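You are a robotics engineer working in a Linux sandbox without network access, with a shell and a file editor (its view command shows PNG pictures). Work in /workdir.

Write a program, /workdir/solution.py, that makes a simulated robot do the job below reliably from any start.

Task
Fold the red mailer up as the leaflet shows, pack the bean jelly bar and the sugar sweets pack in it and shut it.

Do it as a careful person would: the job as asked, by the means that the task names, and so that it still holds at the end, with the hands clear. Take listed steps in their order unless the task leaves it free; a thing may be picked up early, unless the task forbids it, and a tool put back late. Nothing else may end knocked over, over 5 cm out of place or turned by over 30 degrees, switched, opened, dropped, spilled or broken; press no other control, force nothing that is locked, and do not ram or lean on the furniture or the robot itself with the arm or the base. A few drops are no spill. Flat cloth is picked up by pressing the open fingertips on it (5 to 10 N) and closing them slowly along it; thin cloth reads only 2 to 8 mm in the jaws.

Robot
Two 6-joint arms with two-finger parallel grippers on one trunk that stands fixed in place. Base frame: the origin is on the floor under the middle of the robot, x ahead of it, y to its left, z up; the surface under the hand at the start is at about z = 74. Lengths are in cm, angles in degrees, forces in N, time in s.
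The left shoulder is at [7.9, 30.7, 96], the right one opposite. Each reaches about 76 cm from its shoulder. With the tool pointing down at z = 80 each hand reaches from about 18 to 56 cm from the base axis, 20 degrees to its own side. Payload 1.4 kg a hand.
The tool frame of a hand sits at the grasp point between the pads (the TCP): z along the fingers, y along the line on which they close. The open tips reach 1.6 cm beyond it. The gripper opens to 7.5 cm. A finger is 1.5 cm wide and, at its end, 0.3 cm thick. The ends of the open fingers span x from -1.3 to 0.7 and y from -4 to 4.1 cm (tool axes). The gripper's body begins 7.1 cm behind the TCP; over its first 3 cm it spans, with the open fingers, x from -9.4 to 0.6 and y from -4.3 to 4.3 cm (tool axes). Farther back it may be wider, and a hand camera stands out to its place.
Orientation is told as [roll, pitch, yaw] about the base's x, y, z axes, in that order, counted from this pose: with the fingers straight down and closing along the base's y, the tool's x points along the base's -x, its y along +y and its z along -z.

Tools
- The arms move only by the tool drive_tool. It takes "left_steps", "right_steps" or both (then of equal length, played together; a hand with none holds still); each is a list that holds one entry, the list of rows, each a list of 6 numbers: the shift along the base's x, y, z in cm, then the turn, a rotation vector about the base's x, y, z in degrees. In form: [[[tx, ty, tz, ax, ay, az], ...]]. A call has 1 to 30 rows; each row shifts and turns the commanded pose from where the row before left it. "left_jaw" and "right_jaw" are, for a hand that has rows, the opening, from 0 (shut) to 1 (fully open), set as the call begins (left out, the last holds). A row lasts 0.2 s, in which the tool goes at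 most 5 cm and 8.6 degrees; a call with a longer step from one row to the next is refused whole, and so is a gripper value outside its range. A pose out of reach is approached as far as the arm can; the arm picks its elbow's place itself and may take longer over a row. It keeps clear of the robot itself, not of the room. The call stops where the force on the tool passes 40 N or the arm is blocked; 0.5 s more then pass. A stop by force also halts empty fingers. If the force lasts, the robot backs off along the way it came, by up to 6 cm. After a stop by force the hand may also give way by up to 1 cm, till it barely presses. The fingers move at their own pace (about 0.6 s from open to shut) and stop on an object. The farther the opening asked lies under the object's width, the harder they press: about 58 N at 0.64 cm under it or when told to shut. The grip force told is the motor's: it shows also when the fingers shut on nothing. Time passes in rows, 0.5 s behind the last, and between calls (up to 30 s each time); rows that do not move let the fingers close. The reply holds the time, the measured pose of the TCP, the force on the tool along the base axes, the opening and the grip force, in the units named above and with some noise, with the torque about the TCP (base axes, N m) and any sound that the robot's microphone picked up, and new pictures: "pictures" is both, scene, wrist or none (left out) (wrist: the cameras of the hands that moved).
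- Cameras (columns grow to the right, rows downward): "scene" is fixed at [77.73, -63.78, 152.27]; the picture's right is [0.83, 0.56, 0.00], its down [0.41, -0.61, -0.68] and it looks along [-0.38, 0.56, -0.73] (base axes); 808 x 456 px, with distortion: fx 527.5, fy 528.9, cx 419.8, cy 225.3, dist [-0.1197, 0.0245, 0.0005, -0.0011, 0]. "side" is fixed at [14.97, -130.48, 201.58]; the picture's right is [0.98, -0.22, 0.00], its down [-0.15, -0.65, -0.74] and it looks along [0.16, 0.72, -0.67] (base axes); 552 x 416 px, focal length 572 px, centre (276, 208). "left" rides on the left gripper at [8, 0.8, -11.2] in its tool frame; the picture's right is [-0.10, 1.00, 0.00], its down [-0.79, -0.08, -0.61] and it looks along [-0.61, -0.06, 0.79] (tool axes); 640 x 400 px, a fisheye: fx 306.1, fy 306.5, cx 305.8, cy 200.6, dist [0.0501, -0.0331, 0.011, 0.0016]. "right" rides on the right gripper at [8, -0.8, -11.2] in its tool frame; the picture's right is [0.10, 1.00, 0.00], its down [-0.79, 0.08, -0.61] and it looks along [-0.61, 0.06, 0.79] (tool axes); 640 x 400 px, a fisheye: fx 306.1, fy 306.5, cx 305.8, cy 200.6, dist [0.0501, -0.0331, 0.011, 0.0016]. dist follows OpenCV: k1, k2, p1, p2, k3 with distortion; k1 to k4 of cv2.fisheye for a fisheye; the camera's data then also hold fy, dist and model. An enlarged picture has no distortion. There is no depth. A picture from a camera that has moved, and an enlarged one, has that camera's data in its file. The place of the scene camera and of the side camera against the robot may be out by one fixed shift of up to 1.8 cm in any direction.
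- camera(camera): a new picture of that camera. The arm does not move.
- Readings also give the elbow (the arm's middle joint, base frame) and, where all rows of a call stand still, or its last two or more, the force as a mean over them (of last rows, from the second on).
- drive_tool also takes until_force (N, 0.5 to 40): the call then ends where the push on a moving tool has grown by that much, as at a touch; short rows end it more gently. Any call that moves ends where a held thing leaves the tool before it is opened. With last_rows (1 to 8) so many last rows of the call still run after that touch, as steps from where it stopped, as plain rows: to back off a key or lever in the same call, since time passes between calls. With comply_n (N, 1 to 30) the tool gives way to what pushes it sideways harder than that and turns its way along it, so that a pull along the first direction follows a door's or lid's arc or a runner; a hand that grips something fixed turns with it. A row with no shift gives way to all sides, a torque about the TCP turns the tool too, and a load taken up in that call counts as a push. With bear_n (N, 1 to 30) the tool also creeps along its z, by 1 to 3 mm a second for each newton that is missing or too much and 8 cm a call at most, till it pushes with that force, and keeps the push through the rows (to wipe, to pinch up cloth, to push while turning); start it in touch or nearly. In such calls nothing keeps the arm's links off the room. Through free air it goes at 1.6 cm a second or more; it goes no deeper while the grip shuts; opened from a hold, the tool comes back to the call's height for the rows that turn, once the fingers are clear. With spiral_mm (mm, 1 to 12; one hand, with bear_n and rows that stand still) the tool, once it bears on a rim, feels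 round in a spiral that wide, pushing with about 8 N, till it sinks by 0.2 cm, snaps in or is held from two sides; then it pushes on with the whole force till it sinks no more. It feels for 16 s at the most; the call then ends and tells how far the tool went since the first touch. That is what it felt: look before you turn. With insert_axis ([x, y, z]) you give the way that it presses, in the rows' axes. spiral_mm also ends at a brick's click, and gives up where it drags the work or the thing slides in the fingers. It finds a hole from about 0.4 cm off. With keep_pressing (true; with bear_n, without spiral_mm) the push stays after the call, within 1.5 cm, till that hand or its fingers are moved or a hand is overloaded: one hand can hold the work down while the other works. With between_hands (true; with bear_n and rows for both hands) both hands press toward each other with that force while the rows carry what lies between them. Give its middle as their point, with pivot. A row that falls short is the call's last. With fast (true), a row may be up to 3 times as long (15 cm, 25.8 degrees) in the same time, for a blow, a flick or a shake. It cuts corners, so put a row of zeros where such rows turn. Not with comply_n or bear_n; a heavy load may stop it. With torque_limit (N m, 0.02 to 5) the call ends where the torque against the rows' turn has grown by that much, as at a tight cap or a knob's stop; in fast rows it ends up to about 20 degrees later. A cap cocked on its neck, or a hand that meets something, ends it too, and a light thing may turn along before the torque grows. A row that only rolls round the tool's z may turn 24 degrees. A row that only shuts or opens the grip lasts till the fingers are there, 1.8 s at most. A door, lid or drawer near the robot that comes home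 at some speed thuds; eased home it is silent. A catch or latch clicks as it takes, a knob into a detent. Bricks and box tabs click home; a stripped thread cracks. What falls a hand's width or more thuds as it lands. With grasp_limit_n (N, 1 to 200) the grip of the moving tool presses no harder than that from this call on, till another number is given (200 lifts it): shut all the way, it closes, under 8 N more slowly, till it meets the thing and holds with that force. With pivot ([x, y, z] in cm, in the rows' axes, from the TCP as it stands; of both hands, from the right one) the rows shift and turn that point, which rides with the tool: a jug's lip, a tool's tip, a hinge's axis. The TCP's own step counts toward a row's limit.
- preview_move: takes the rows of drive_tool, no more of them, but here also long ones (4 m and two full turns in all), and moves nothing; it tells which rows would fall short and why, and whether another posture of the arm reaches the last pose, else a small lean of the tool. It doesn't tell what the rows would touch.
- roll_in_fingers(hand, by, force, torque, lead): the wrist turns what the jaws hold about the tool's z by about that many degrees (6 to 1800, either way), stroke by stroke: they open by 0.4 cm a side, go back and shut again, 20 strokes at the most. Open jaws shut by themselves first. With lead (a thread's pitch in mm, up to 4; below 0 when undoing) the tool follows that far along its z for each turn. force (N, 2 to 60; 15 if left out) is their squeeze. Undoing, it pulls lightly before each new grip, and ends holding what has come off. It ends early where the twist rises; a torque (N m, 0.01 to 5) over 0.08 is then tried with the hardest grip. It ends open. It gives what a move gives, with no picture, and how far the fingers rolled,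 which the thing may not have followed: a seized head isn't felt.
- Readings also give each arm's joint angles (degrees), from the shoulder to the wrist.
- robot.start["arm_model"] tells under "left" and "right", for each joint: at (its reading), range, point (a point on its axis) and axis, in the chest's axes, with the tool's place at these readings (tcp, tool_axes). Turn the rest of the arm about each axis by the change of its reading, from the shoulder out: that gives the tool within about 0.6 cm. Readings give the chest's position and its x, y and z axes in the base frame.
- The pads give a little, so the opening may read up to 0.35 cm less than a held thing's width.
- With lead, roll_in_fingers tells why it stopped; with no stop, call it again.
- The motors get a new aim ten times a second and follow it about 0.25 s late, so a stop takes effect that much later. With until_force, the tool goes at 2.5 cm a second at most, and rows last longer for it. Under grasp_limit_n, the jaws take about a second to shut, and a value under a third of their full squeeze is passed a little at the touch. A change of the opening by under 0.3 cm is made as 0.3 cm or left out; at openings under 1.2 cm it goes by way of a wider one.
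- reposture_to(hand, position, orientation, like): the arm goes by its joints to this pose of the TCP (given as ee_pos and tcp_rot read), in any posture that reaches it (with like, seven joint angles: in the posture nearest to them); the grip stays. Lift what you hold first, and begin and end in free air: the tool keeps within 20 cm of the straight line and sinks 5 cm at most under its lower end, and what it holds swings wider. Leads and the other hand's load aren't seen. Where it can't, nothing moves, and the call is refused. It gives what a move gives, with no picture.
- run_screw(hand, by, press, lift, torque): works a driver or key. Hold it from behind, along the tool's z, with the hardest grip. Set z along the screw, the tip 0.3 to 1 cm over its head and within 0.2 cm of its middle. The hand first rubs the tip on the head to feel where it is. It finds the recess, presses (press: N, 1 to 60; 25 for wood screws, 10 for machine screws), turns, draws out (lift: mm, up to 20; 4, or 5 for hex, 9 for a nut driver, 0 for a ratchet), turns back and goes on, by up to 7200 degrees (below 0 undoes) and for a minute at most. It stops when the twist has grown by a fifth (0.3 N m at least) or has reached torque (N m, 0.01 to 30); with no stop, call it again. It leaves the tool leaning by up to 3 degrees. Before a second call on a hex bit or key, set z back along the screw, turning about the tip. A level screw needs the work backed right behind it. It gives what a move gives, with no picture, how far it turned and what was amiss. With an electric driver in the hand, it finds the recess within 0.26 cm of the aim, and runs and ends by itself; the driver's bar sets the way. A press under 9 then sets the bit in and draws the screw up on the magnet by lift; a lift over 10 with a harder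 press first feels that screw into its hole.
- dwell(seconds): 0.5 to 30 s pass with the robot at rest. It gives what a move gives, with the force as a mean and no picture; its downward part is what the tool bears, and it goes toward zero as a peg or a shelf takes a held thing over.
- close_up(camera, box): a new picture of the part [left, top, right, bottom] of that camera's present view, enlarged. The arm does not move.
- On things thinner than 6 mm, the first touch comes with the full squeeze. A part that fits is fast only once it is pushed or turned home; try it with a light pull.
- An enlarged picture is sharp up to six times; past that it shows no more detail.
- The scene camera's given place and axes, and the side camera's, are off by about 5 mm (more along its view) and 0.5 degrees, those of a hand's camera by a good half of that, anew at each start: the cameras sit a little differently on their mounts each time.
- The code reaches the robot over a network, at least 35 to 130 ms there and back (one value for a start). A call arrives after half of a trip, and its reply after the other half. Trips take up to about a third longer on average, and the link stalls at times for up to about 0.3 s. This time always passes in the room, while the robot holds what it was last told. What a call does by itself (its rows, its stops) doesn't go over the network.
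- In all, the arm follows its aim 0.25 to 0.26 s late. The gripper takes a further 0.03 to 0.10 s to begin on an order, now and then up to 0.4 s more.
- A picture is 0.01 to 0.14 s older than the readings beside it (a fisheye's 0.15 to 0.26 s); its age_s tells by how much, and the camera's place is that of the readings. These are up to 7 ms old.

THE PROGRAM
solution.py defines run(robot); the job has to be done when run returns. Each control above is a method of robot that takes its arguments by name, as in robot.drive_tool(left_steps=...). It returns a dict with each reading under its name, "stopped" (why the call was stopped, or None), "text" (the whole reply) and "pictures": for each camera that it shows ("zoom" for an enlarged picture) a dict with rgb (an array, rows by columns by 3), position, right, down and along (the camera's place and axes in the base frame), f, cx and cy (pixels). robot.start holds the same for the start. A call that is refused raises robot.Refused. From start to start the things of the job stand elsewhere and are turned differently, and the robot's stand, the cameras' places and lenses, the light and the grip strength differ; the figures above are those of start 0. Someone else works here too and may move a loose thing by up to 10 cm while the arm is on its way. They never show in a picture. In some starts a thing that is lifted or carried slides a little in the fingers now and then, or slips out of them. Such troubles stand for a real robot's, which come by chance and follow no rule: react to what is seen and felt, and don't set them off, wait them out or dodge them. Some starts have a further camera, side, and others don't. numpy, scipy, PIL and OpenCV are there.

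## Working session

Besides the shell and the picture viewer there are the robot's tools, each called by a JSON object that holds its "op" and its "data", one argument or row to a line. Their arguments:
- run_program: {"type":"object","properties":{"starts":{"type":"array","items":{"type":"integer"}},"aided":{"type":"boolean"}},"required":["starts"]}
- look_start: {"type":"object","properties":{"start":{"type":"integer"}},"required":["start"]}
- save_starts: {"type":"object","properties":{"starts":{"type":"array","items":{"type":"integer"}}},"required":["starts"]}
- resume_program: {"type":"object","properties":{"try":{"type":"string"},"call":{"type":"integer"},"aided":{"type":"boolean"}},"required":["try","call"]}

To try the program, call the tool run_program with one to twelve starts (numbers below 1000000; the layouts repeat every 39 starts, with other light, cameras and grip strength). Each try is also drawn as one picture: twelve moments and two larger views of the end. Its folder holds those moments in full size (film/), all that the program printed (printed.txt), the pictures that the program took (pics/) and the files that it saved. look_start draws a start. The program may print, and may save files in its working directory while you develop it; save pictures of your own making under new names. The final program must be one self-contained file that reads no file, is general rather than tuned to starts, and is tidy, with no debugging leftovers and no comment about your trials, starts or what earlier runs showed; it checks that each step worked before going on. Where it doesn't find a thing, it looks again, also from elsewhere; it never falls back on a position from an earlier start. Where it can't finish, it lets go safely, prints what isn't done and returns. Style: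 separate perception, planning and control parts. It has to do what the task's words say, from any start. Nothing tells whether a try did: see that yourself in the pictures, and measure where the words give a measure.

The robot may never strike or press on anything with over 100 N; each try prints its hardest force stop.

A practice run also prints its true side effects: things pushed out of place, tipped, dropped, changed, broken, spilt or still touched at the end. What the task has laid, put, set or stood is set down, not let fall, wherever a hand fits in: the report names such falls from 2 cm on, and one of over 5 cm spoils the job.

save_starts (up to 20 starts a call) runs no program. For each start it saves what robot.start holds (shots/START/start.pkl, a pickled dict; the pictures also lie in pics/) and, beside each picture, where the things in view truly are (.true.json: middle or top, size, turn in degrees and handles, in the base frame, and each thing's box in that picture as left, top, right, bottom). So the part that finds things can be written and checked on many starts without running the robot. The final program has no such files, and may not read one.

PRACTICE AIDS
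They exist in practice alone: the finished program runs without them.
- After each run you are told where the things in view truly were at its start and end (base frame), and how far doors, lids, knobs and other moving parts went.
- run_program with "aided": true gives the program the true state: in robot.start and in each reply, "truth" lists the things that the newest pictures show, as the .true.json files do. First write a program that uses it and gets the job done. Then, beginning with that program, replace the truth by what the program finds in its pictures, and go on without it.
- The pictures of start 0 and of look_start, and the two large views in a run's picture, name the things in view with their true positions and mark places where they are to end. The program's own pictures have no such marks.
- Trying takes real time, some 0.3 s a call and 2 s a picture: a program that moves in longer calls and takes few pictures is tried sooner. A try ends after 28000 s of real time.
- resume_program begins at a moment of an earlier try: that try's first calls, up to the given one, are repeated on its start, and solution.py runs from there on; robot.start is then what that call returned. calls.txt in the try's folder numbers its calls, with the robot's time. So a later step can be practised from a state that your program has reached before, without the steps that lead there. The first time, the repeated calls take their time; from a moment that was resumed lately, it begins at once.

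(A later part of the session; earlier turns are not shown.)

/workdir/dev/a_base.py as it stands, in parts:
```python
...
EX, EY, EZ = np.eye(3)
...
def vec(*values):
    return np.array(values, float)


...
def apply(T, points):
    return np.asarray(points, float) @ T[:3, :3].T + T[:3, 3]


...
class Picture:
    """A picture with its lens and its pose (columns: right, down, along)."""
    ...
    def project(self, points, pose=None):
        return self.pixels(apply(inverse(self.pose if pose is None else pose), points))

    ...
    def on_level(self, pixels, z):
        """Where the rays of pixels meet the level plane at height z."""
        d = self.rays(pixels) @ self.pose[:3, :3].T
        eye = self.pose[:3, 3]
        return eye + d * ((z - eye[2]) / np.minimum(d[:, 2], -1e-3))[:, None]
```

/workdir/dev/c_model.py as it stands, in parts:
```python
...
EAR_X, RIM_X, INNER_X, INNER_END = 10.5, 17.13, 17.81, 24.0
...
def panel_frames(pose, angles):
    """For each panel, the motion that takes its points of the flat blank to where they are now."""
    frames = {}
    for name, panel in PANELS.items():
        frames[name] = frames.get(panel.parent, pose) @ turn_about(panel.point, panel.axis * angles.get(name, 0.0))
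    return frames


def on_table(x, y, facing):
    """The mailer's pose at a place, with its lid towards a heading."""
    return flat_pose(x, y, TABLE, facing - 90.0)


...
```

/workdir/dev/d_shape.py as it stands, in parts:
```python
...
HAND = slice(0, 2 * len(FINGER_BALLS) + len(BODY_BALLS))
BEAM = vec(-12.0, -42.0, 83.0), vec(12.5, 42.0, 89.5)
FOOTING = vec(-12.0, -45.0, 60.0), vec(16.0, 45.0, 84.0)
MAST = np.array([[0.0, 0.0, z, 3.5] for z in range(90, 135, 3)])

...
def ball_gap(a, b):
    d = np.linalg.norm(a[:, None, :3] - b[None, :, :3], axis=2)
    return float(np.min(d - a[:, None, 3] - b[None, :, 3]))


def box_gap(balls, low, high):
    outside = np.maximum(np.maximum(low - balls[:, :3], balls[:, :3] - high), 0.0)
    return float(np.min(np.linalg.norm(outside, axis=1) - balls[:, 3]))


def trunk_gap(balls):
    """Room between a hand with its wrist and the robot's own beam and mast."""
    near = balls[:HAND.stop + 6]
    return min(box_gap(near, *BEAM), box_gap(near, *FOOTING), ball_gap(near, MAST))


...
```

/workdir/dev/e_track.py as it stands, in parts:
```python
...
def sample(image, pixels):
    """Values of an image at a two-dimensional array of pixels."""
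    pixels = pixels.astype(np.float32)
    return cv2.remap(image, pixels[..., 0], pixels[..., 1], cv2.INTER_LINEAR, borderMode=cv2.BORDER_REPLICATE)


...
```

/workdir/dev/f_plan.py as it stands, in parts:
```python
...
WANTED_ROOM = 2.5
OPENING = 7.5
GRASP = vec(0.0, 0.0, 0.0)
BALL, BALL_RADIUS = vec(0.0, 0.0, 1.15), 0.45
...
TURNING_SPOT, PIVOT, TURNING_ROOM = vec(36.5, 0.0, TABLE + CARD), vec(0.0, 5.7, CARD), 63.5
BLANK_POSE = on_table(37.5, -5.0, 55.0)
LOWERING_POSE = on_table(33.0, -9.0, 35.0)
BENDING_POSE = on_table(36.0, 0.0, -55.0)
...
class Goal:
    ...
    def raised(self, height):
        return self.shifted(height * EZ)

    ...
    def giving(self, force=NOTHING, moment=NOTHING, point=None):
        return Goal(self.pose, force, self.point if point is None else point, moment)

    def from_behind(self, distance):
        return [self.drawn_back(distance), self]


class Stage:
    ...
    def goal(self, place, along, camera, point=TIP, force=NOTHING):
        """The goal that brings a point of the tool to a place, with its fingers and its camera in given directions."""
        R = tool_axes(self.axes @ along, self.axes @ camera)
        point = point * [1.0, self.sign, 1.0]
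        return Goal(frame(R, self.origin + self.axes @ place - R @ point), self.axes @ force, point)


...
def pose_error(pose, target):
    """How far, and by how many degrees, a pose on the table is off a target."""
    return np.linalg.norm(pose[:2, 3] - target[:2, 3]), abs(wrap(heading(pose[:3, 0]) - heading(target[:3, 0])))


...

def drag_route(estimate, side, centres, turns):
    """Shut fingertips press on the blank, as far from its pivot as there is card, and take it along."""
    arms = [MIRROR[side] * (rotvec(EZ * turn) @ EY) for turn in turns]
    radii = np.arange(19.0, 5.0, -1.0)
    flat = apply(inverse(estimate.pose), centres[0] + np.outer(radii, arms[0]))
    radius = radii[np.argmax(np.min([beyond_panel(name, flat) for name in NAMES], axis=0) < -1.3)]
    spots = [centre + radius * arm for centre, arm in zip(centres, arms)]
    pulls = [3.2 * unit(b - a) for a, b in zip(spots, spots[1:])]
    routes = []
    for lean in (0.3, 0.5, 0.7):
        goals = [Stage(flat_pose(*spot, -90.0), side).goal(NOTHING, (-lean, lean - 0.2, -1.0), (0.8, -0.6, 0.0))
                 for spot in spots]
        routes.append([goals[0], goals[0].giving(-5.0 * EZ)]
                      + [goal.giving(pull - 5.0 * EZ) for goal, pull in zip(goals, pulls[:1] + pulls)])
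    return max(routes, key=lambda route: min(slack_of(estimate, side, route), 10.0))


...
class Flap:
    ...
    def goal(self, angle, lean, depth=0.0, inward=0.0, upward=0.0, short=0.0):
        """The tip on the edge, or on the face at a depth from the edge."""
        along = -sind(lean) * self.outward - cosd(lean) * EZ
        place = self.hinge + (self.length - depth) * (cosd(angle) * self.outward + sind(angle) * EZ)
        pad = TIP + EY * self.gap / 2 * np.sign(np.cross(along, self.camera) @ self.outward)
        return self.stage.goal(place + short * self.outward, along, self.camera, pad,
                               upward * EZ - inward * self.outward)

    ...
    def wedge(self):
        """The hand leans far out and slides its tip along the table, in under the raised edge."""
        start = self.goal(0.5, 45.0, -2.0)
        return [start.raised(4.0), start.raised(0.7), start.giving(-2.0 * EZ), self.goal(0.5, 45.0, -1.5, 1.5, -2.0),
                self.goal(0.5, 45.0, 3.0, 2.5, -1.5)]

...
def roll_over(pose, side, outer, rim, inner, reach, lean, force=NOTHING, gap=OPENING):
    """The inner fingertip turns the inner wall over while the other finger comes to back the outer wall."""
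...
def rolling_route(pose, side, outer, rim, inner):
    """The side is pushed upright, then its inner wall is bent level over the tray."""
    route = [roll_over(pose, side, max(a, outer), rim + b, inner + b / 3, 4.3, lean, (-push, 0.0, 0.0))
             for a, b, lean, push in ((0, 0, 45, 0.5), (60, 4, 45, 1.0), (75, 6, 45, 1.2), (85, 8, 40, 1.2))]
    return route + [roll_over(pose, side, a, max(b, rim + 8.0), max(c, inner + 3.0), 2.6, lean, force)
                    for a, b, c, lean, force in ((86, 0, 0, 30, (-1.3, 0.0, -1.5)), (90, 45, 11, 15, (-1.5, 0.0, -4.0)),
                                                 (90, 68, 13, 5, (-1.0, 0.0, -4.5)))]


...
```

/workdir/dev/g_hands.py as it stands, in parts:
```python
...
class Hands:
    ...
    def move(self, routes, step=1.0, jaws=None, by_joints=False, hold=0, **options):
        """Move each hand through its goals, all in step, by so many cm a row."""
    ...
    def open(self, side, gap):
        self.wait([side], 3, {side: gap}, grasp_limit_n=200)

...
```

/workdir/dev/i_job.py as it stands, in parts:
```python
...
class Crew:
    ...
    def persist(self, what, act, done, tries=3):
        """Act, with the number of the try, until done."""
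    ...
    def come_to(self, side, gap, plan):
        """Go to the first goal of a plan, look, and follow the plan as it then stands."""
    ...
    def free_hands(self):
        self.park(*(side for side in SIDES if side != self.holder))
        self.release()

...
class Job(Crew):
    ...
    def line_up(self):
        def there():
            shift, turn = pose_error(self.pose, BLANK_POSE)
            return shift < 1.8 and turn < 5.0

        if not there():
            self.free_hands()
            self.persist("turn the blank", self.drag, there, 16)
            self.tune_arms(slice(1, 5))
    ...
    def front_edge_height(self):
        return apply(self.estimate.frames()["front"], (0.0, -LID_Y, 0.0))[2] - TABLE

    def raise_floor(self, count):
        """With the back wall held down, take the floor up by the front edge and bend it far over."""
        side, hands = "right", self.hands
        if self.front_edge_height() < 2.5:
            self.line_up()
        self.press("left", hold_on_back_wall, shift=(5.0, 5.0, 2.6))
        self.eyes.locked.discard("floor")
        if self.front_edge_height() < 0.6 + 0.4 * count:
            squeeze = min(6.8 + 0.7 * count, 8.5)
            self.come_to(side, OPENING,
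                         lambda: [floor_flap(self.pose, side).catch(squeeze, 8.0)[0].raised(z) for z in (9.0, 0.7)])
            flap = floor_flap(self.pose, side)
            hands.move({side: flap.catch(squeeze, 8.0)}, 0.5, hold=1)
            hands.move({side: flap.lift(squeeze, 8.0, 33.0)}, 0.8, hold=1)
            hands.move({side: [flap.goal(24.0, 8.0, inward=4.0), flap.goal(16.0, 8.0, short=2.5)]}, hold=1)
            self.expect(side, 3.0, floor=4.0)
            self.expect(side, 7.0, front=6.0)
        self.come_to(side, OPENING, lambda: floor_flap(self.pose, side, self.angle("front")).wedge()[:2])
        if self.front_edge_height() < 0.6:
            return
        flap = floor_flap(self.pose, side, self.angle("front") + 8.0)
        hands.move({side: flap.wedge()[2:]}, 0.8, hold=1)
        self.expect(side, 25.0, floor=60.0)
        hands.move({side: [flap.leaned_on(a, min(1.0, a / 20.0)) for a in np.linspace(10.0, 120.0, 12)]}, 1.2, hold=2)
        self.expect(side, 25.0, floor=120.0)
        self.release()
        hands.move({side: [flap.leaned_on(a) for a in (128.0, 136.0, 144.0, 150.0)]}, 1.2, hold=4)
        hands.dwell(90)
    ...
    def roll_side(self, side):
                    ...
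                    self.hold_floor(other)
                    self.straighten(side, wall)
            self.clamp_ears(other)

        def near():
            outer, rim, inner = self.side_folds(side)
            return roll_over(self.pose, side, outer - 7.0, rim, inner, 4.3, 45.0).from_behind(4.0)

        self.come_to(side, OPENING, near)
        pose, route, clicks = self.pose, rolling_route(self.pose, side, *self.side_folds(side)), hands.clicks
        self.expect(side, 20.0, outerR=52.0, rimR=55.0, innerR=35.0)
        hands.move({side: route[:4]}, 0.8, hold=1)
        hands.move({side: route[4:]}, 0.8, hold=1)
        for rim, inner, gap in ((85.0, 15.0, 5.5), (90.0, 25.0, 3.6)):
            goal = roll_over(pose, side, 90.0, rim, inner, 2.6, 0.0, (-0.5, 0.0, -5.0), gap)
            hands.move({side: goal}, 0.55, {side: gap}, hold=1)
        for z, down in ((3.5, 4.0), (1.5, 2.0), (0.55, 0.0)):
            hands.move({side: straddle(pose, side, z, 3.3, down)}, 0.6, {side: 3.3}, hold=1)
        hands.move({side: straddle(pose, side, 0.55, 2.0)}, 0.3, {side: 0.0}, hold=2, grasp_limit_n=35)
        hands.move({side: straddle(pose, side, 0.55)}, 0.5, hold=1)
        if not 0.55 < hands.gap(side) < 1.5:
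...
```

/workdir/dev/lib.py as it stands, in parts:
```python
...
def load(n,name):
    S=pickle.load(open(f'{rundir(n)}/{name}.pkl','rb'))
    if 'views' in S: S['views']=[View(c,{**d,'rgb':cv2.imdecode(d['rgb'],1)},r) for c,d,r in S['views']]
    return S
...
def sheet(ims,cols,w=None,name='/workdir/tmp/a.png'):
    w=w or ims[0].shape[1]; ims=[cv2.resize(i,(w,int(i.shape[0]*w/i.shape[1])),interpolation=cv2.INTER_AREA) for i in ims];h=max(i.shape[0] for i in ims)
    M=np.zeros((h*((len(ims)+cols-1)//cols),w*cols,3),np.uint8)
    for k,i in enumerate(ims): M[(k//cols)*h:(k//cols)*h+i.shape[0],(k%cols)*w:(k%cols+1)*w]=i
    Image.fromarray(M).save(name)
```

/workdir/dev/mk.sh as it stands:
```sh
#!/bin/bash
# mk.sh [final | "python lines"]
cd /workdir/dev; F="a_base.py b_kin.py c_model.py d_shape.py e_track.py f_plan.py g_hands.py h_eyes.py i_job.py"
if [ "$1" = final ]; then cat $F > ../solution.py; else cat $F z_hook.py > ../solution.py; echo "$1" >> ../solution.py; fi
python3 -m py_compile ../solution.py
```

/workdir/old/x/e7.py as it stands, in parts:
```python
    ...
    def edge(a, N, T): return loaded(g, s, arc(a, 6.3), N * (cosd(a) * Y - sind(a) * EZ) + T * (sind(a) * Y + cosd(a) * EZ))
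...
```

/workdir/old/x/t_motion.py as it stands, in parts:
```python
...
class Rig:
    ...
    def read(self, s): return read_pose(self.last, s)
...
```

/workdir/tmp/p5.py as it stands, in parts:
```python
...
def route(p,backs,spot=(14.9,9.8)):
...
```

View /workdir/tmp/a.png

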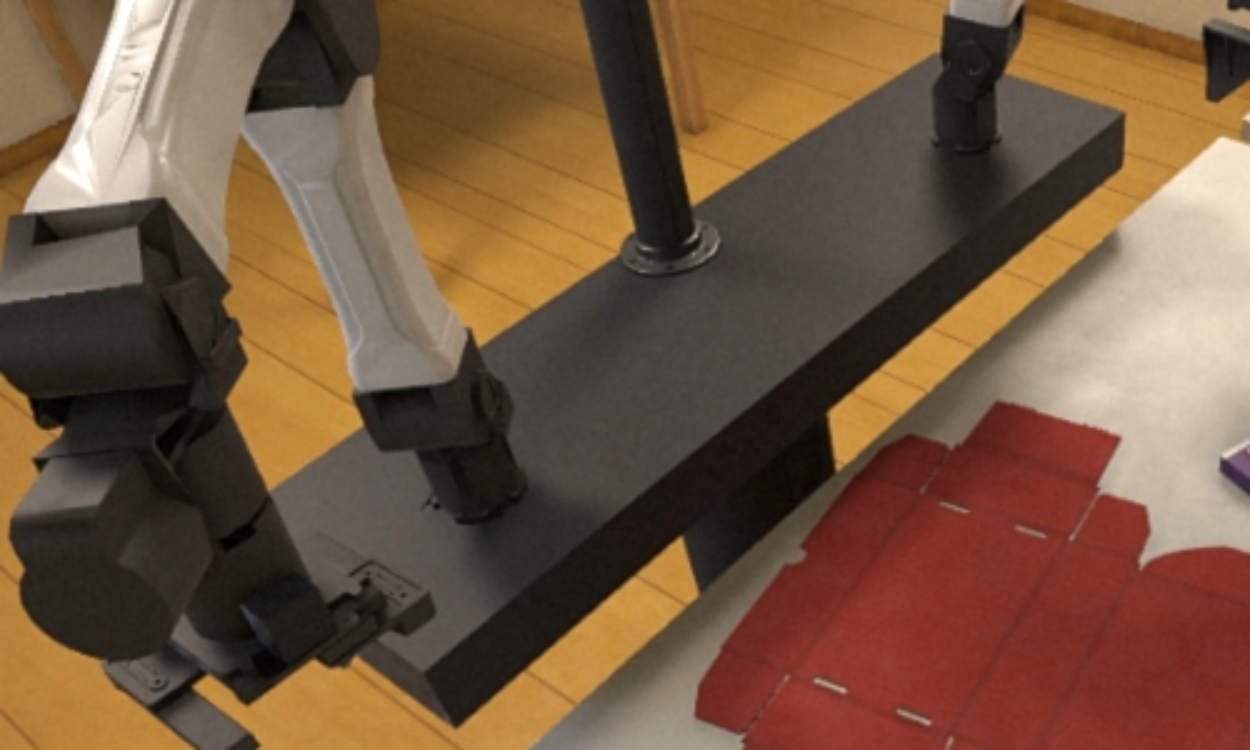

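```bash
cd /workdir; cat > tmp/q.py <<'E'
exec(open('/workdir/dev/lib.py').read())
S=pickle.load(open('/workdir/shots/0/start.pkl','rb'))
P={k:Picture(v) for k,v in S['pictures'].items()}
for nm,px in (('top',[(171.2,268),(450,44.8)]),('bot',[(182.8,290.8),(449.2,67.2)])):
  for z in (76,78,79,80,82,84,86,88,89.5):
    print(nm,z,P['scene'].on_level(px,z).round(1).tolist())
print(P['scene'].on_level([(1220/2.5,138/2.5),(535/2.5,748/2.5)],74))
# leaflet foot in all layouts: top view
ims=[]
for s in sorted(int(d) for d in os.listdir('/workdir/shots'))[:40]:
    S=pickle.load(open(f'/workdir/shots/{s}/start.pkl','rb'));p=Picture(S['pictures']['scene'])
    xs=np.arange(50,85,.25);ys=np.arange(-35,45,.25)
    g=np.stack(np.meshgrid(xs,ys,[74.]),-1)[:,:,0]
    im=sample(p.rgb,p.project(g))
    im[:,60]=(0,255,0);im[140]=(0,0,255)
    ims.append(im[::-1].copy())
print(len(ims))
sheet(ims,13)
E
python3 tmp/q.py
```

```text
top 76 [[5.3, -40.3, 76.0], [4.5, 60.4, 76.0]]
top 78 [[7.2, -40.9, 78.0], [6.4, 57.2, 78.0]]
top 79 [[8.1, -41.2, 79.0], [7.3, 55.5, 79.0]]
top 80 [[9.1, -41.5, 80.0], [8.3, 53.9, 80.0]]
top 82 [[11.0, -42.1, 82.0], [10.2, 50.7, 82.0]]
top 84 [[12.9, -42.7, 84.0], [12.1, 47.4, 84.0]]
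top 86 [[14.8, -43.3, 86.0], [14.1, 44.1, 86.0]]
top 88 [[16.7, -44.0, 88.0], [16.0, 40.9, 88.0]]
top 89.5 [[18.1, -44.4, 89.5], [17.4, 38.4, 89.5]]
bot 76 [[11.4, -42.4, 76.0], [11.0, 49.3, 76.0]]
bot 78 [[13.2, -43.0, 78.0], [12.8, 46.3, 78.0]]
bot 79 [[14.0, -43.2, 79.0], [13.7, 44.9, 79.0]]
bot 80 [[14.9, -43.5, 80.0], [14.5, 43.4, 80.0]]
bot 82 [[16.6, -44.1, 82.0], [16.3, 40.4, 82.0]]
bot 84 [[18.4, -44.6, 84.0], [18.0, 37.5, 84.0]]
bot 86 [[20.1, -45.2, 86.0], [19.8, 34.5, 86.0]]
bot 88 [[21.8, -45.8, 88.0], [21.5, 31.5, 88.0]]
bot 89.5 [[23.2, -46.2, 89.5], [22.8, 29.3, 89.5]]
[[ 15.1   64.74  74.  ]
 [ 16.05 -39.69  74.  ]]
40
```

View /workdir/tmp/a.png

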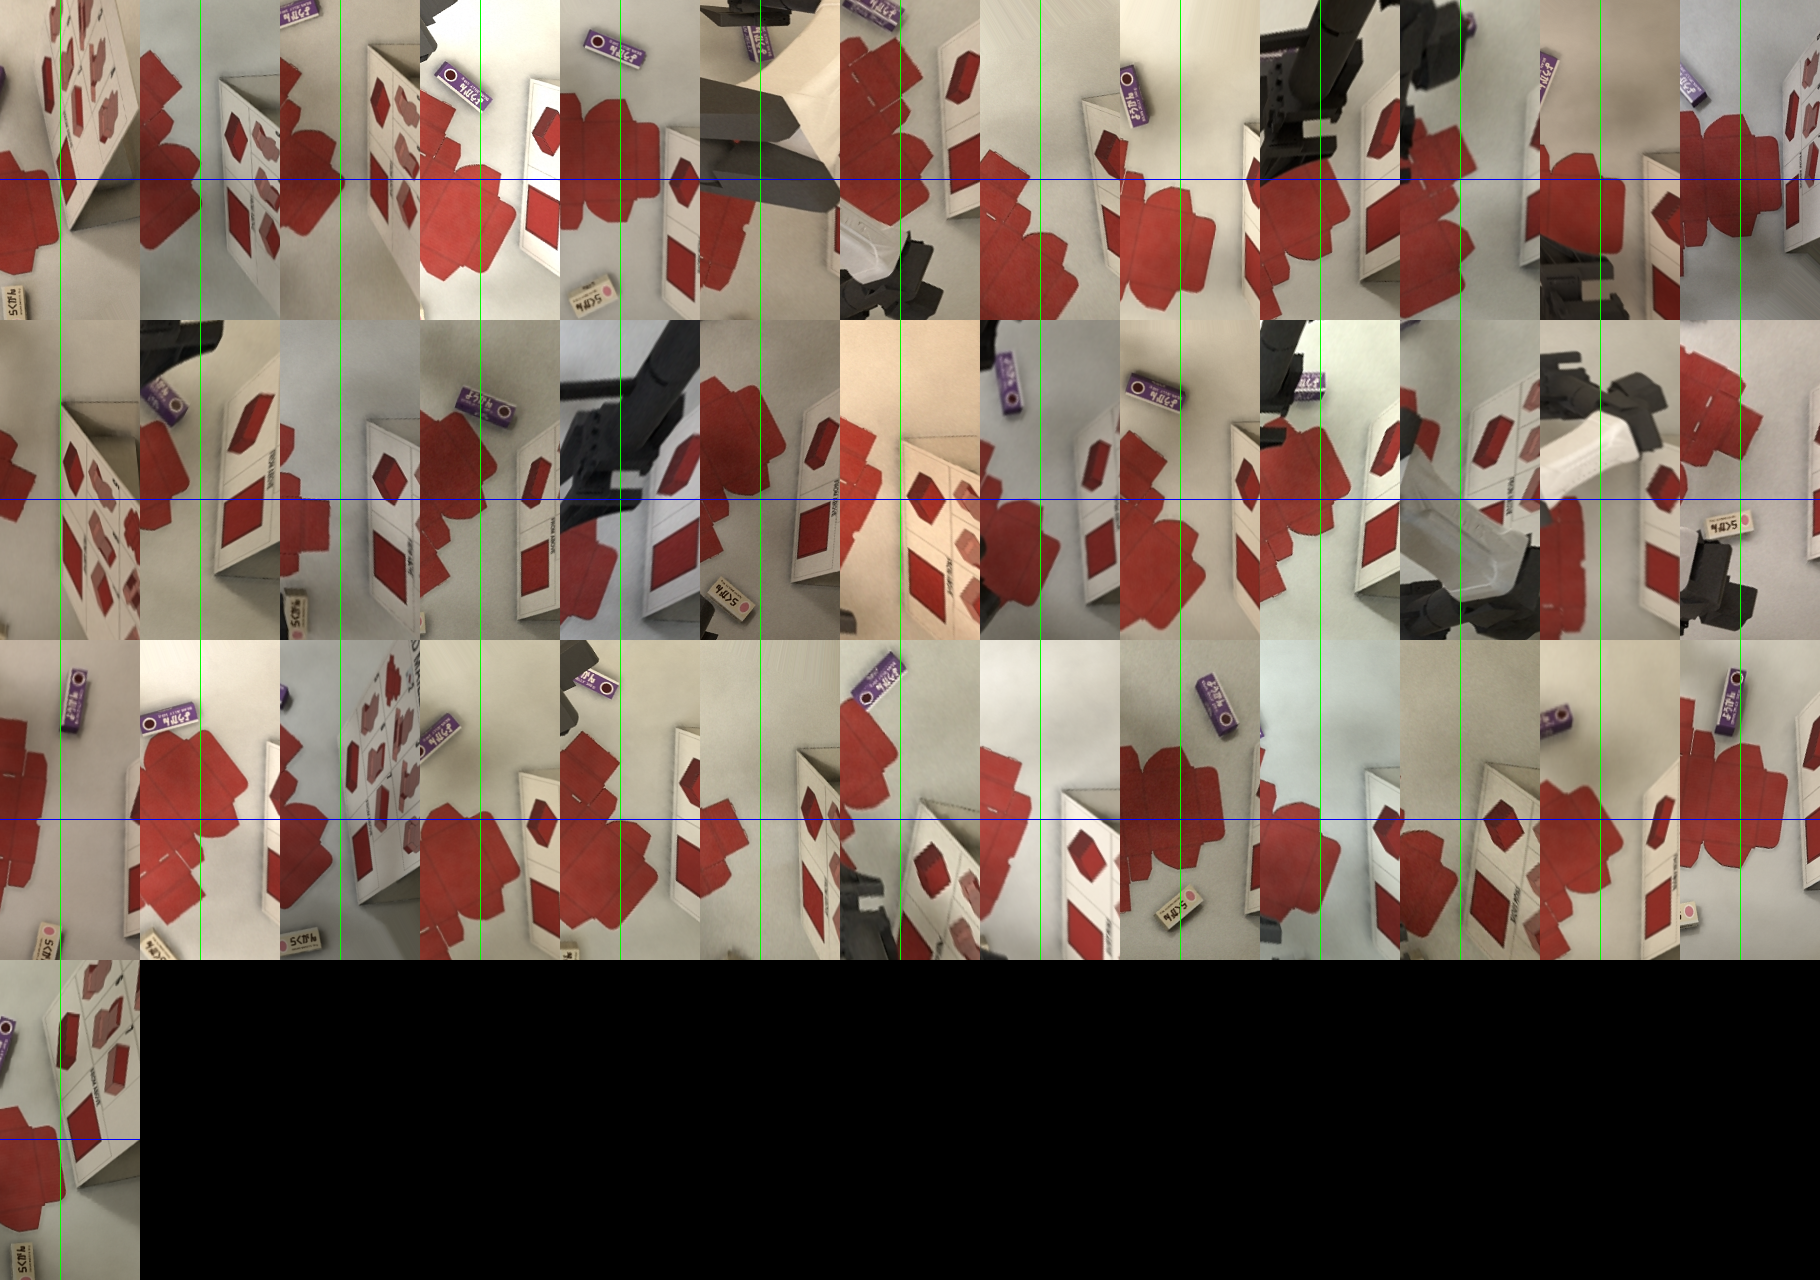

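```bash
cd /workdir/dev; python3 - <<'E'
import re
def sub(f,a,b,n=1):
    s=open(f).read(); assert s.count(a)>=1,(f,a); open(f,'w').write(s.replace(a,b) if n==0 else s.replace(a,b,n))
sub('d_shape.py','''BEAM = vec(-12.0, -42.0, 83.0), vec(12.5, 42.0, 89.5)
FOOTING = vec(-12.0, -45.0, 60.0), vec(16.0, 45.0, 84.0)
MAST = np.array([[0.0, 0.0, z, 3.5] for z in range(90, 135, 3)])''','''BEAM = vec(-8.0, -43.5, 80.0), vec(15.0, 43.5, 86.0)
MAST = np.array([[0.0, 0.0, z, 3.5] for z in range(87, 135, 3)])''')
sub('d_shape.py','min(box_gap(near, *BEAM), box_gap(near, *FOOTING), ball_gap(near, MAST))','min(box_gap(near, *BEAM) - 1.0, ball_gap(near, MAST))')
sub('f_plan.py','BLANK_POSE = on_table(37.5, -5.0, 55.0)\nLOWERING_POSE = on_table(33.0, -9.0, 35.0)','BLANK_POSE = on_table(39.0, -7.0, 54.0)\nLOWERING_POSE = on_table(34.0, -9.0, 35.0)')
sub('f_plan.py','''def drag_route(''','''def lined_up(pose):
    """Whether the blank lies at its working pose, where its side flap will rise clear of the robot's beam."""
    shift, turn = pose_error(pose, BLANK_POSE)
    corner = apply(panel_frames(pose, {"floor": 28.0})["innerL"], (-INNER_END, -6.05, 0.0))
    return shift < 2.5 and turn < 6.0 and corner[0] > BEAM[1][0] + 0.8


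def drag_route(''')
sub('f_plan.py','''        """The hand leans far out and slides its tip along the table, in under the raised edge."""
        start = self.goal(0.5, 45.0, -2.0)
        return [start.raised(4.0), start.raised(0.7), start.giving(-2.0 * EZ), self.goal(0.5, 45.0, -1.5, 1.5, -2.0),
                self.goal(0.5, 45.0, 3.0, 2.5, -1.5)]''','''        """The hand leans far out and brings its tip in under the raised edge, just above the table."""
        return [self.goal(0.0, 45.0, depth).raised(z) for depth, z in ((-2.0, 4.0), (-2.0, 0.65), (3.0, 0.65))]''')
sub('i_job.py','''        def there():
            shift, turn = pose_error(self.pose, BLANK_POSE)
            return shift < 1.8 and turn < 5.0

        if not there():
            self.free_hands()
            self.persist("turn the blank", self.drag, there, 16)''','''        if not lined_up(self.pose):
            self.free_hands()
            self.persist("turn the blank", self.drag, lambda: lined_up(self.pose), 16)''')
sub('i_job.py','self.front_edge_height() < 0.6 + 0.4 * count','self.front_edge_height() < 1.1 + 0.3 * count')
sub('i_job.py','''        if self.front_edge_height() < 0.6:
''','''        if self.front_edge_height() < 1.1:
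''')
sub('f_plan.py','''    route = [roll_over(pose, side, max(a, outer), rim + b, inner + b / 3, 4.3, lean, (-push, 0.0, 0.0))
             for a, b, lean, push in ((0, 0, 45, 0.5), (60, 4, 45, 1.0), (75, 6, 45, 1.2), (85, 8, 40, 1.2))]''','''    route = [roll_over(pose, side, max(a, outer), rim + b, inner + b / 3, 4.3, lean, (-push, 0.0, 0.0), gap)
             for a, b, lean, push, gap in ((0, 0, 45, 0.5, NARROW), (60, 4, 45, 1.0, NARROW),
                                           (75, 6, 45, 1.2, OPENING), (85, 8, 40, 1.2, OPENING))]''')
sub('f_plan.py','OPENING = 7.5\n','OPENING, NARROW = 7.5, 2.5\n')
sub('i_job.py','outer - 7.0, rim, inner, 4.3, 45.0).from_behind(4.0)','outer - 7.0, rim, inner, 4.3, 45.0, gap=NARROW).from_behind(4.0)')
sub('i_job.py','self.come_to(side, OPENING, near)\n        pose, route, clicks','self.come_to(side, NARROW, near)\n        pose, route, clicks')
sub('i_job.py','''        hands.move({side: route[:4]}, 0.8, hold=1)
''','''        hands.move({side: route[:2]}, 0.8)
        hands.move({side: route[2:4]}, 0.8, {side: OPENING}, hold=1)
''')
E
cd ..; python3 tmp/dry.py '[0,5]' '' 2>&1 | cut -c1-1500; dev/mk.sh "OPT['resume']=('/workdir/runs/071_start5/S0411.pkl','lock the right')"
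```

```text
The mailer is folded, packed and shut.
0 calls 405 rows 2988 looks 52 pics 177 15s set the bean#0 set the suga#0 turn the bla#0 turn the bla#1
     leave:62<release:73<raise_floor:285 lcard -1.1
     leave:62<release:73<raise_floor:285 ltable -1.3
     leave:67<release:73<raise_floor:285 lcard 0.7
     raise_floor:288<fold_walls:328 rcard 0.4
     leave:62<release:73<free_hands:77 rcard -1.4
     leave:62<release:73<free_hands:77 lcard -1.1
     roll_side:450<fold_sides:482 rcard -1.0
     roll_side:451<fold_sides:482 rcard -1.0
     roll_side:452<fold_sides:482 rcard -0.5
     seat_tabs:461<roll_side:455<fold_sides:482 rcard -0.3
     seat_tabs:462<roll_side:455<fold_sides:482 rcard 0.6
     seat_tabs:464<roll_side:455<fold_sides:482 rtrunk 0.2
     seat_tabs:465<roll_side:455<fold_sides:482 rtrunk 0.7
     seat_tabs:465<roll_side:455<fold_sides:482 rcard -1.0
     seat_tabs:466<roll_side:455<fold_sides:482 rcard 0.7
     roll_side:450<fold_sides:482 lcard -1.0
     roll_side:451<fold_sides:482 lcard -1.0
     roll_side:452<fold_sides:482 lcard -0.5
     seat_tabs:461<roll_side:455<fold_sides:482 lcard -0.3
     seat_tabs:462<roll_side:455<fold_sides:482 lcard 0.6
     seat_tabs:464<roll_side:455<fold_sides:482 ltrunk 0.2
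     seat_tabs:465<roll_side:455<fold_sides:482 ltrunk 0.7
     seat_tabs:465<roll_side:455<fold_sides:482 lcard -1.0
     seat_tabs:466<roll_side:455<fold_sides:482 lcard 0.7
     lay_in:506<pack:516 rcard 0.2
     lay_in:507<pack:516 rcard 0.7
     lay_in:509<pack:516 rcard 0.8
     bend_tuck:536<bend_lid_flaps:552 rcard 0.3
     come_to:56<back_up:581<crease_tuck:596 litem 0.1
     back_up:583<crease_tuck:596<shut:636 litem -0.4
     tuck_in:629<shut:637 rcard -1.3
     leave:62<release:73<free_hands:77 ltable 0.9
     leave:62<release:73<free_hands:77 litem -0.4
     leave:67<release:73<free_hands:77 litem -0.1
The mailer is folded, packed and shut.
5 calls 412 rows 3087 looks 54 pics 187 16s set the bean#0 rake set the suga#0 turn the bla#0 turn the bla#1 turn the bla#2
     leave:62<release:73<raise_floor:285 lcard -1.1
     leave:62<release:73<raise_floor:285 ltable -1.3
     leave:67<release:73<raise_floor:285 lcard 0.7
     raise_floor:288<fold_walls:328 rcard 0.4
     leave:62<release:73<free_hands:77 rcard -1.4
     leave:62<release:73<free_hands:77 lcard -1.1
     roll_side:450<fold_sides:482 rcard -1.0
     roll_side:451<fold_sides:482 rcard -1.0
     roll_side:452<fold_sides:482 rcard -0.5
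     seat_tabs:461<roll_side:455<fold_sides:482 rcard -0.3
     seat_tabs:462<roll_side:455<fold_sides:482 rcard 0.6
     seat_tabs:464<roll_side:455<fold_sides:482 rtrunk 0.2
     seat_tabs:465<roll_side:455<fold_sides:482 rtrunk 0.7
     seat_tabs:465<roll_side:455<fold_sides:482 rcard -1.0
     seat_tabs:466<roll_side:455<fold_sides:482 rcard 0.7
     roll_side:450<fold_sides:482 lcard -1.0
     roll_side:451<fold_sides:482 lcard -1.0
     roll_side:452<fold_sides:482 lcard -0.5
     seat_tabs:461<roll_side:455<fold_sides:482 lcard -0.3
     seat_tabs:462<roll_side:455<fold_sides:482 lcard 0.6
     seat_tabs:464<roll_side:455<fold_sides:482 ltrunk 0.2
     seat_tabs:465<roll_side:455<fold_sides:482 ltrunk 0.7
     seat_tabs:465<roll_side:455<fold_sides:482 lcard -1.0
     seat_tabs:466<roll_side:455<fold_sides:482 lcard 0.7
     lay_in:506<pack:516 rcard 0.2
     lay_in:507<pack:516 rcard 0.7
     lay_in:509<pack:516 rcard 0.8
     bend_tuck:536<bend_lid_flaps:552 rcard 0.3
     come_to:56<back_up:581<crease_tuck:596 litem 0.1
     back_up:583<crease_tuck:596<shut:636 litem -0.4
     tuck_in:629<shut:637 rcard -1.3
     leave:62<release:73<free_hands:77 ltable 0.9
     leave:62<release:73<free_hands:77 litem -0.4
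     leave:67<release:73<free_hands:77 litem -0.1
```

{"op": "resume_program", "data": {
  "try": "071_start5",
  "call": 411,
  "aided": true
}}

```text
start 5: the program ran to its end; ended at 1012 s after 146 calls; force stops 1, the hardest at 41 N; side effects: none; picture: runs/073_start5/film.png
truly, at the start (base frame, cm): red mailer middle [48.2, -7.3, 74.1], turned 73.0 degrees; bean jelly bar middle [62.0, 37.3, 74.9], turned 104.0 degrees; red mailer inside top [47.8, -7.2, 74.3], turned 73.0 degrees; sugar sweets pack middle [58.8, -39.5, 74.9], turned -85.0 degrees; red mailer left inner wall middle [41.9, -27.3, 74.1], turned to 0.0 degrees (shut 90.0, open 0.0); red mailer left wall top middle [43.0, -24.0, 74.1], turned to 0.0 degrees (shut 90.0, open 0.0); red mailer left outer wall middle [44.0, -20.7, 74.1], turned to 0.0 degrees (shut 90.0, open 0.0); red mailer left back ear middle [34.9, -17.3, 74.1], turned to 0.0 degrees (shut 90.0, open 0.0); red mailer left front ear middle [53.4, -23.1, 74.1], turned to -0.0 degrees (shut 90.0, open 0.0)
truly, at the end (base frame, cm): red mailer middle [38.9, -0.7, 74.1], turned -91.0 degrees; bean jelly bar middle [44.0, 38.7, 74.9], turned 1.0 degrees; red mailer inside top [39.3, -0.7, 74.3], turned -91.0 degrees; sugar sweets pack middle [42.9, -38.4, 74.9], turned 0.0 degrees; red mailer left inner wall middle [39.1, 20.2, 74.2], turned to -0.2 degrees (shut 90.0, open 0.0); red mailer right wall top middle [38.7, -17.9, 75.3], turned to 63.2 degrees (shut 90.0, open 0.0); red mailer right lid wing middle [47.8, -12.8, 86.9], turned to 1.3 degrees (shut 90.0, open 0.0); red mailer right front ear middle [34.5, -11.6, 77.6], turned to 80.7 degrees (shut 90.0, open 0.0); red mailer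 left wall top middle [39.1, 16.8, 74.2], turned to 0.3 degrees (shut 90.0, open 0.0); red mailer right inner wall middle [38.7, -14.9, 75.2], turned to 117.6 degrees (shut 90.0, open 0.0); red mailer left front ear middle [34.8, 10.3, 77.6], turned to 81.1 degrees (shut 90.0, open 0.0); red mailer right outer wall middle [38.7, -14.6, 74.6], turned to 7.8 degrees (shut 90.0, open 0.0); red mailer left lid wing middle [48.1, 11.3, 86.9], turned to 1.3 degrees (shut 90.0, open 0.0); red mailer right back ear middle [43.2, -12.1, 77.7], turned to 73.1 degrees (shut 90.0, open 0.0); red mailer left outer wall middle [39.0, 13.3, 74.2], turned to 0.0 degrees (shut 90.0, open 0.0); red mailer left back ear middle [43.4, 10.5, 77.7], turned to 75.8 degrees (shut 90.0, open 0.0)
truly, parts that move: red mailer left inner wall turns from 90 (shut) to 0 (open) degrees: 0 at the start, -1.3 to 0 on the way, -0.2 at the end; red mailer left wall top turns from 90 (shut) to 0 (open) degrees: 0 at the start, -11.5 to 0.4 on the way, 0.3 at the end; red mailer left outer wall turns from 90 (shut) to 0 (open) degrees: 0 at the start, -0.7 to 1.2 on the way, 0 at the end; red mailer left back ear turns from 90 (shut) to 0 (open) degrees: 0 at the start, 0 to 144.5 on the way, 75.8 at the end; red mailer left front ear turns from 90 (shut) to 0 (open) degrees: -0 at the start, -11.5 to 156.6 on the way, 81.1 at the end; red mailer right lid wing turns from 90 (shut) to 0 (open) degrees: 0 at the start, 0 to 5.2 on the way, 1.3 at the end; red mailer right back ear turns from 90 (shut) to 0 (open) degrees: 0 at the start, -5.6 to 141 on the way, 73.1 at the end; red mailer right inner wall turns from 90 (shut) to 0 (open) degrees: 0 at the start, 0 to 119.5 on the way, 117.6 at the end
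Stopped (lock the right side). Not done: fold the side walls, pack the sweets, bend the wings and the tuck flap, shut the lid.
```

```bash
cd /workdir; cut -c1-260 runs/073_start5/log.txt; sed -n '1,70p' runs/073_start5/where.txt | grep -v -e camera -e close_up | cut -c1-160
```

```text
== [411] lock the right side #0
[415] 780s come_to:1610<straighten:1901 [38.4, -0.1, -0.7] off [0.2, 0.1, -0.0] front_earL=73(T82) rimL=-7(T0) innerL=6(T-0) m0.79/0.05 1s 
[424] 794s come_to:1610<straighten:1901 [38.3, -0.2, -0.6] off [0.1, -0.1, -0.0] front=85 back_earR=83(T74) front_earL=73(T82) rimL=-7(T0) m0.82/0.05 0s 
[436] 816s come_to:1610<clamp_ears:1955 [38.4, -0.4, -0.6] off [0.2, -0.3, -0.0] back=81 back_earR=79? outerR=32? front_earL=73(T82) rimL=-7(T0) innerL=6(T-0) m0.91/0.04 1s 
[449] 837s come_to:1610<roll_side:1997 [38.5, -0.8, -0.7] off [0.0, -0.4, -0.2] front_earL=86 back_earL=86 rimL=-7(T0) innerL=6(T-0) m0.83/0.08 1s 
[482] 904s seat_tabs:2033<roll_side:2012 [38.8, -0.5, -0.5] off [0.2, -0.1, 0.0] front=89 front_earR=90(T85) back_earR=90? outerR=51 rimR=62(T40) innerR=48(T71) rimL=-7(T0) innerL=6(T-0) m0.83/0.05 1s BAD
== [482] lock the right side #1
[486] 907s come_to:1610<roll_side:1997 [38.7, -0.7, -0.7] off [0.2, -0.2, -0.2] front_earR=86 back_earR=90(T82) rimR=39 innerR=71 rimL=0 innerL=-0 m0.82/0.06 1s 
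  [499] MISHAP the wall is not doubled roll_side:2011<logged:2349<_hpersist:2350
[513] 946s _hpersist:2350<fold_sides:2039 [38.8, -0.3, -0.6] off [0.3, -0.1, 0.2] front=85? front_earR=87(T62) back_earR=90(T74) outerR=85(T10) rimR=44 innerR=36(T70) front_earL=77(T72) back_earL=89(T76) m0.75/0.08 1s BAD
== [513] lock the right side #2
[517] 950s come_to:1610<clamp_ears:1955 [38.8, -0.5, -0.7] off [0.2, -0.2, 0.0] tuck=-2(T1) front_earR=62 back_earR=74 outerR=10? innerR=72? front_earL=72 back_earL=76 m0.90/0.04 1s 
[530] 972s come_to:1610<roll_side:1997 [38.9, -0.7, -1.0] off [0.0, -0.1, -0.2] back=85 front_earL=86(T91) back_earL=87(T91) m0.88/0.06 1s 
  [543] MISHAP the wall is not doubled roll_side:2011<logged:2349<_hpersist:2350
[557] 1012s _hpersist:2350<fold_sides:2039 [39.1, -0.8, -0.6] off [0.3, -0.2, 0.2] back=67? lid=16? front_earR=66(T81) outerR=94(T8) rimR=61 innerR=35(T118) wingR=9(T1) front_earL=82 back_earL=91(T76) wingL=-10(T1) m0.71/0.09 1s BAD
END 557 calls 1011.7 s; real 480 cpu 13
412 780.4 drive_tool  travel:1599<come_to:1609<straighten:1901 r20 p[26.8, -11.8, 83.7] F[1, -1, 1] g0.0
416 782.7 drive_tool  come_to:1613<straighten:1901<roll_side:1990 r5 p[27.9, -9.8, 78.9] F[-2, -1, 0] g0.0
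417 783.6 drive_tool  come_to:1614<straighten:1901<roll_side:1990 r2 p[28.5, -9.0, 79.5] F[0, -1, 0] g0.0
418 784.6 drive_tool  come_to:1614<straighten:1901<roll_side:1990 r2 p[28.2, -9.3, 79.2] F[2, 1, 1] g0.0
419 786.8 drive_tool  straighten:1903<roll_side:1990<logged:2349 r8 p[31.0, -9.5, 80.3] F[-5, -1, 0] g0.0
420 788.8 drive_tool  straighten:1904<roll_side:1990<logged:2349 r7 p[27.4, -11.5, 84.0] F[0, 2, -2] g0.0
421 794.1 drive_tool  travel:1599<come_to:1609<straighten:1901 r23 p[49.9, -17.0, 88.0] F[-6, 0, -1] g0.0
425 796.3 drive_tool  come_to:1613<straighten:1901<roll_side:1990 r5 p[50.0, -13.8, 84.3] F[-1, 1, 2] g0.0
426 797.3 drive_tool  come_to:1614<straighten:1901<roll_side:1990 r2 p[50.0, -13.7, 84.2] F[-3, 0, 0] g0.0
427 799.3 drive_tool  straighten:1903<roll_side:1990<logged:2349 r7 p[45.7, -13.9, 85.2] F[6, -1, -1] g0.0
428 801.3 drive_tool  straighten:1904<roll_side:1990<logged:2349 r7 p[49.1, -17.2, 88.1] F[-1, 1, -2] g0.0
429 805.5 drive_tool  travel:1599<park:1604<free_hands:1633 r17 p[29.8, -31.8, 97.2] F[2, -2, 1] g0.0
430 808.4 drive_tool  leave:1619<release:1630<free_hands:1634 l12 p[37.0, 4.1, 75.8] F[-2, 2, 8] g0.0
431 809.8 drive_tool  leave:1624<release:1630<free_hands:1634 l4 p[34.4, 5.3, 81.3] F[3, -2, -2] g0.0
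432 813.2 drive_tool  travel:1599<park:1604<leave:1625 l14 p[29.6, 32.5, 96.1] F[1, 0, -1] g0.0
433 816.2 drive_tool  travel:1599<come_to:1609<clamp_ears:1955 l12 p[34.0, 11.6, 82.6] F[1, 0, 1] g3.49
437 818.7 drive_tool  come_to:1613<clamp_ears:1955<roll_side:1991 l6 p[38.4, 11.2, 76.1] F[-4, 2, 4] g3.49
438 819.7 drive_tool  come_to:1614<clamp_ears:1955<roll_side:1991 l2 p[38.7, 10.9, 76.2] F[0, -1, 0] g3.49
439 820.6 drive_tool  come_to:1614<clamp_ears:1955<roll_side:1991 l2 p[38.5, 10.9, 76.1] F[2, -4, -2] g3.49
440 822.6 drive_tool  clamp_ears:1957<roll_side:1991<logged:2349 l7 p[38.2, 10.7, 76.0] F[-3, 2, 11] g3.49
441 824.2 drive_tool  clamp_ears:1959<roll_side:1991<logged:2349 l5 p[38.3, 10.6, 76.1] F[-1, 1, 0] g3.49
442 825.1 drive_tool  clamp_ears:1960<roll_side:1991<logged:2349 l2 p[38.6, 10.5, 76.2] F[1, -1, 0] g3.49
443 826.1 drive_tool  clamp_ears:1960<roll_side:1991<logged:2349 l2 p[38.6, 10.3, 76.4] F[2, -3, -2] g3.49
444 828.5 drive_tool  clamp_ears:1961<roll_side:1991<logged:2349 l3 p[38.6, 10.3, 76.4] F[1, -1, 0] g0.26
445 833.7 drive_tool  clamp_ears:1964<roll_side:1991<logged:2349 l23 p[37.9, 10.7, 75.7] F[-3, 1, 24] g0.26
446 836.9 drive_tool  travel:1599<come_to:1609<roll_side:1997 r13 p[34.2, -25.6, 81.7] F[0, 0, 2] g2.5
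450 839.1 drive_tool  come_to:1613<roll_side:1997<logged:2349 r4 p[36.2, -23.6, 78.8] F[-3, 0, 2] g2.5
451 840.1 drive_tool  come_to:1614<roll_side:1997<logged:2349 r2 p[36.2, -23.7, 78.7] F[-1, 0, 1] g2.5
452 842.9 drive_tool  roll_side:2000<logged:2349<_hpersist:2350 r11 p[36.2, -18.2, 84.3] F[3, -1, -4] g2.5
453 844.6 drive_tool  roll_side:2001<logged:2349<_hpersist:2350 r6 p[36.4, -14.8, 84.2] F[1, -1, -2] g7.49
454 848.2 drive_tool  roll_side:2002<logged:2349<_hpersist:2350 r15 p[36.2, -13.0, 82.4] F[-2, -4, 6] g7.49
455 849.6 drive_tool  roll_side:2005<logged:2349<_hpersist:2350 r4 p[36.4, -11.4, 81.7] F[-1, -4, 7] g5.47
456 850.9 drive_tool  roll_side:2005<logged:2349<_hpersist:2350 r4 p[36.6, -10.1, 81.0] F[-1, -1, 5] g3.58
457 852.5 drive_tool  roll_side:2007<logged:2349<_hpersist:2350 r5 p[37.1, -9.9, 79.0] F[-2, 0, 5] g3.3
458 853.9 drive_tool  roll_side:2007<logged:2349<_hpersist:2350 r4 p[37.5, -9.8, 77.3] F[0, 1, 4] g3.3
459 855.0 drive_tool  roll_side:2007<logged:2349<_hpersist:2350 r3 p[37.7, -9.8, 76.4] F[-2, 0, 2] g3.3
460 856.6 drive_tool  roll_side:2008<logged:2349<_hpersist:2350 r5 p[37.7, -10.8, 76.3] F[2, 2, -1] g0.86
461 857.7 drive_tool  roll_side:2009<logged:2349<_hpersist:2350 r3 p[37.7, -10.9, 76.4] F[2, 2, -1] g0.86
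462 858.9 drive_tool  seat_tabs:2018<roll_side:2012<logged:2349 r3 p[37.8, -10.6, 76.4] F[0, 0, 0] g1.76
463 860.3 drive_tool  seat_tabs:2019<roll_side:2012<logged:2349 r4 p[37.6, -10.6, 79.1] F[0, 0, -3] g1.79
464 862.0 drive_tool  seat_tabs:2020<roll_side:2012<logged:2349 r3 p[37.6, -10.9, 79.1] F[3, 2, 1] g0.86
465 868.2 drive_tool  seat_tabs:2021<roll_side:2012<logged:2349 r28 p[36.8, -11.3, 77.7] F[-1, 0, 28] g0.9
466 871.1 drive_tool  seat_tabs:2022<roll_side:2012<logged:2349 r12 p[37.5, -10.9, 78.4] F[-2, -1, 8] g0.86
467 872.5 drive_tool  seat_tabs:2018<roll_side:2012<logged:2349 r3 p[37.5, -10.7, 78.4] F[0, 1, 3] g1.79
468 873.7 drive_tool  seat_tabs:2019<roll_side:2012<logged:2349 r3 p[37.7, -10.6, 79.2] F[1, 3, -2] g1.79
469 875.4 drive_tool  seat_tabs:2020<roll_side:2012<logged:2349 r3 p[37.7, -10.9, 79.2] F[2, 2, -1] g0.83
470 881.6 drive_tool  seat_tabs:2021<roll_side:2012<logged:2349 r28 p[36.9, -11.3, 78.2] F[-4, -2, 32] g0.83
471 884.6 drive_tool  seat_tabs:2022<roll_side:2012<logged:2349 r12 p[37.6, -10.9, 79.1] F[1, 3, 3] g0.83
472 886.4 drive_tool  seat_tabs:2018<roll_side:2012<logged:2349 r3 p[37.7, -10.6, 79.2] F[0, 0, 0] g1.86
473 888.0 drive_tool  seat_tabs:2019<roll_side:2012<logged:2349 r3 p[37.8, -10.6, 79.4] F[2, 2, -1] g1.79
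474 889.6 drive_tool  seat_tabs:2020<roll_side:2012<logged:2349 r3 p[37.8, -10.9, 79.4] F[1, 1, -1] g0.83
475 895.8 drive_tool  seat_tabs:2021<roll_side:2012<logged:2349 r28 p[37.0, -11.3, 78.4] F[-2, -1, 32] g0.83
476 898.7 drive_tool  seat_tabs:2022<roll_side:2012<logged:2349 r12 p[37.8, -10.8, 79.3] F[-3, -2, 0] g0.83
477 900.1 drive_tool  seat_tabs:2023<roll_side:2012<logged:2349 r3 p[37.8, -10.8, 79.4] F[0, 0, 1] g2.24
478 902.2 drive_tool  seat_tabs:2024<roll_side:2012<logged:2349 r5 p[37.6, -11.2, 83.6] F[-1, -1, -2] g2.14
479 903.9 drive_tool  seat_tabs:2030<roll_side:2012<logged:2349 r6 p[34.9, -11.2, 88.8] F[0, 0, -2] g2.14
```

```bash
cd /workdir; grep -n "^def \|^class " old/dev1/x_steps.py | head -60; ls runs/073_start5/pics | head -30; ls runs | tr '\n' ' '
```

```text
2:def back_fold(d, cx=35):
31:def front_fold(d):
46:def ears(d, s):
51:def edge_angle(est, s, hinge):
53:def crease_roll(d, s):
72:def lift_roll(d, s):
78:def nudge(d, s, wall='back'):
83:def clamp(d, s, delta=None):
91:def side_up(d, s):
106:def sayer(d, s):
111:def roll(d, s):
126:def seat(d, s):
134:def rim_press(d, s):
140:def hold_wall(d, s):
143:def pack(d, name, s, y, tilt):
155:def hold_tuck(d, s, down=16):
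159:def let_go(d, s):
161:def wing(d, s, top=170, wait=2):
174:def tuck_bend(d, s, top=66):
183:def shut_goal(M, s, A, lid, tuck, rest, lid_load):
188:def pre_close(d, s):
194:def tuck_force(F, tuck, load, reach, lid_moment):
197:def edge_goal(M, s, A, lid, tuck, load, lid_moment, x):
200:def face_goal(M, s, A, lid, tuck, load, lid_moment, x, reach=4.3):
203:def backstop(d, s='left'):
207:def tuck_deep(d, s, x=-2):
214:def tuck_in(d, s, x=-2):
221:def press_home(d, s):
228:def pinch_goal(M, s, A, lid, tuck, load, lid_moment, x=-2, reach=4.0, gap=4.7):
231:def roof_goal(M, s, A, lid, force, x=-2, back=3.4):
234:def tuck_in(d, s):
245:def roof_goal(M, s, A, lid, force, x=-2, back=3.6, gap=4.7):
248:def home(d, s):
458_right.json
458_right.png
460_zoom.json
460_zoom.png
461_zoom.json
461_zoom.png
462_right.json
462_right.png
469_zoom.json
469_zoom.png
470_zoom.json
470_zoom.png
471_right.json
471_right.png
482_zoom.json
482_zoom.png
483_zoom.json
483_zoom.png
484_left.json
484_left.png
495_zoom.json
495_zoom.png
496_zoom.json
496_zoom.png
497_right.json
497_right.png
530_zoom.json
530_zoom.png
531_zoom.json
531_zoom.png
003_start3 004_start3 005_start12 005_start8 006_start12 007_start11 008_start12 009_start12 010_start8 011_start8 012_start12 013_start12 014_start11 015_start11 016_start11 017_start28 018_start0 019_start0 020_start0 021_start0 022_start0 023_start0 024_start0 025_start0 026_start0 027_start0 028_start0 029_start0 030_start0 031_start0 032_start0 033_start0 034_start0 035_start0 036_start0 037_start0 038_start0 039_start0 040_start0 041_start0 042_start0 043_start0 044_start0 045_start0 046_start0 047_start0 048_start0 049_start0 050_start0 051_start0 052_start0 053_start0 054_start0 055_start0 056_start0 057_start0 058_start0 059_start0 060_start0 061_start0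 062_start0 063_start0 064_start0 065_start0 066_start0 067_start0 068_start0 069_start0 070_start0 070_start11 070_start34 070_start5 071_start0 071_start11 071_start12 071_start28 071_start35 071_start5 072_start0 073_start5 
```

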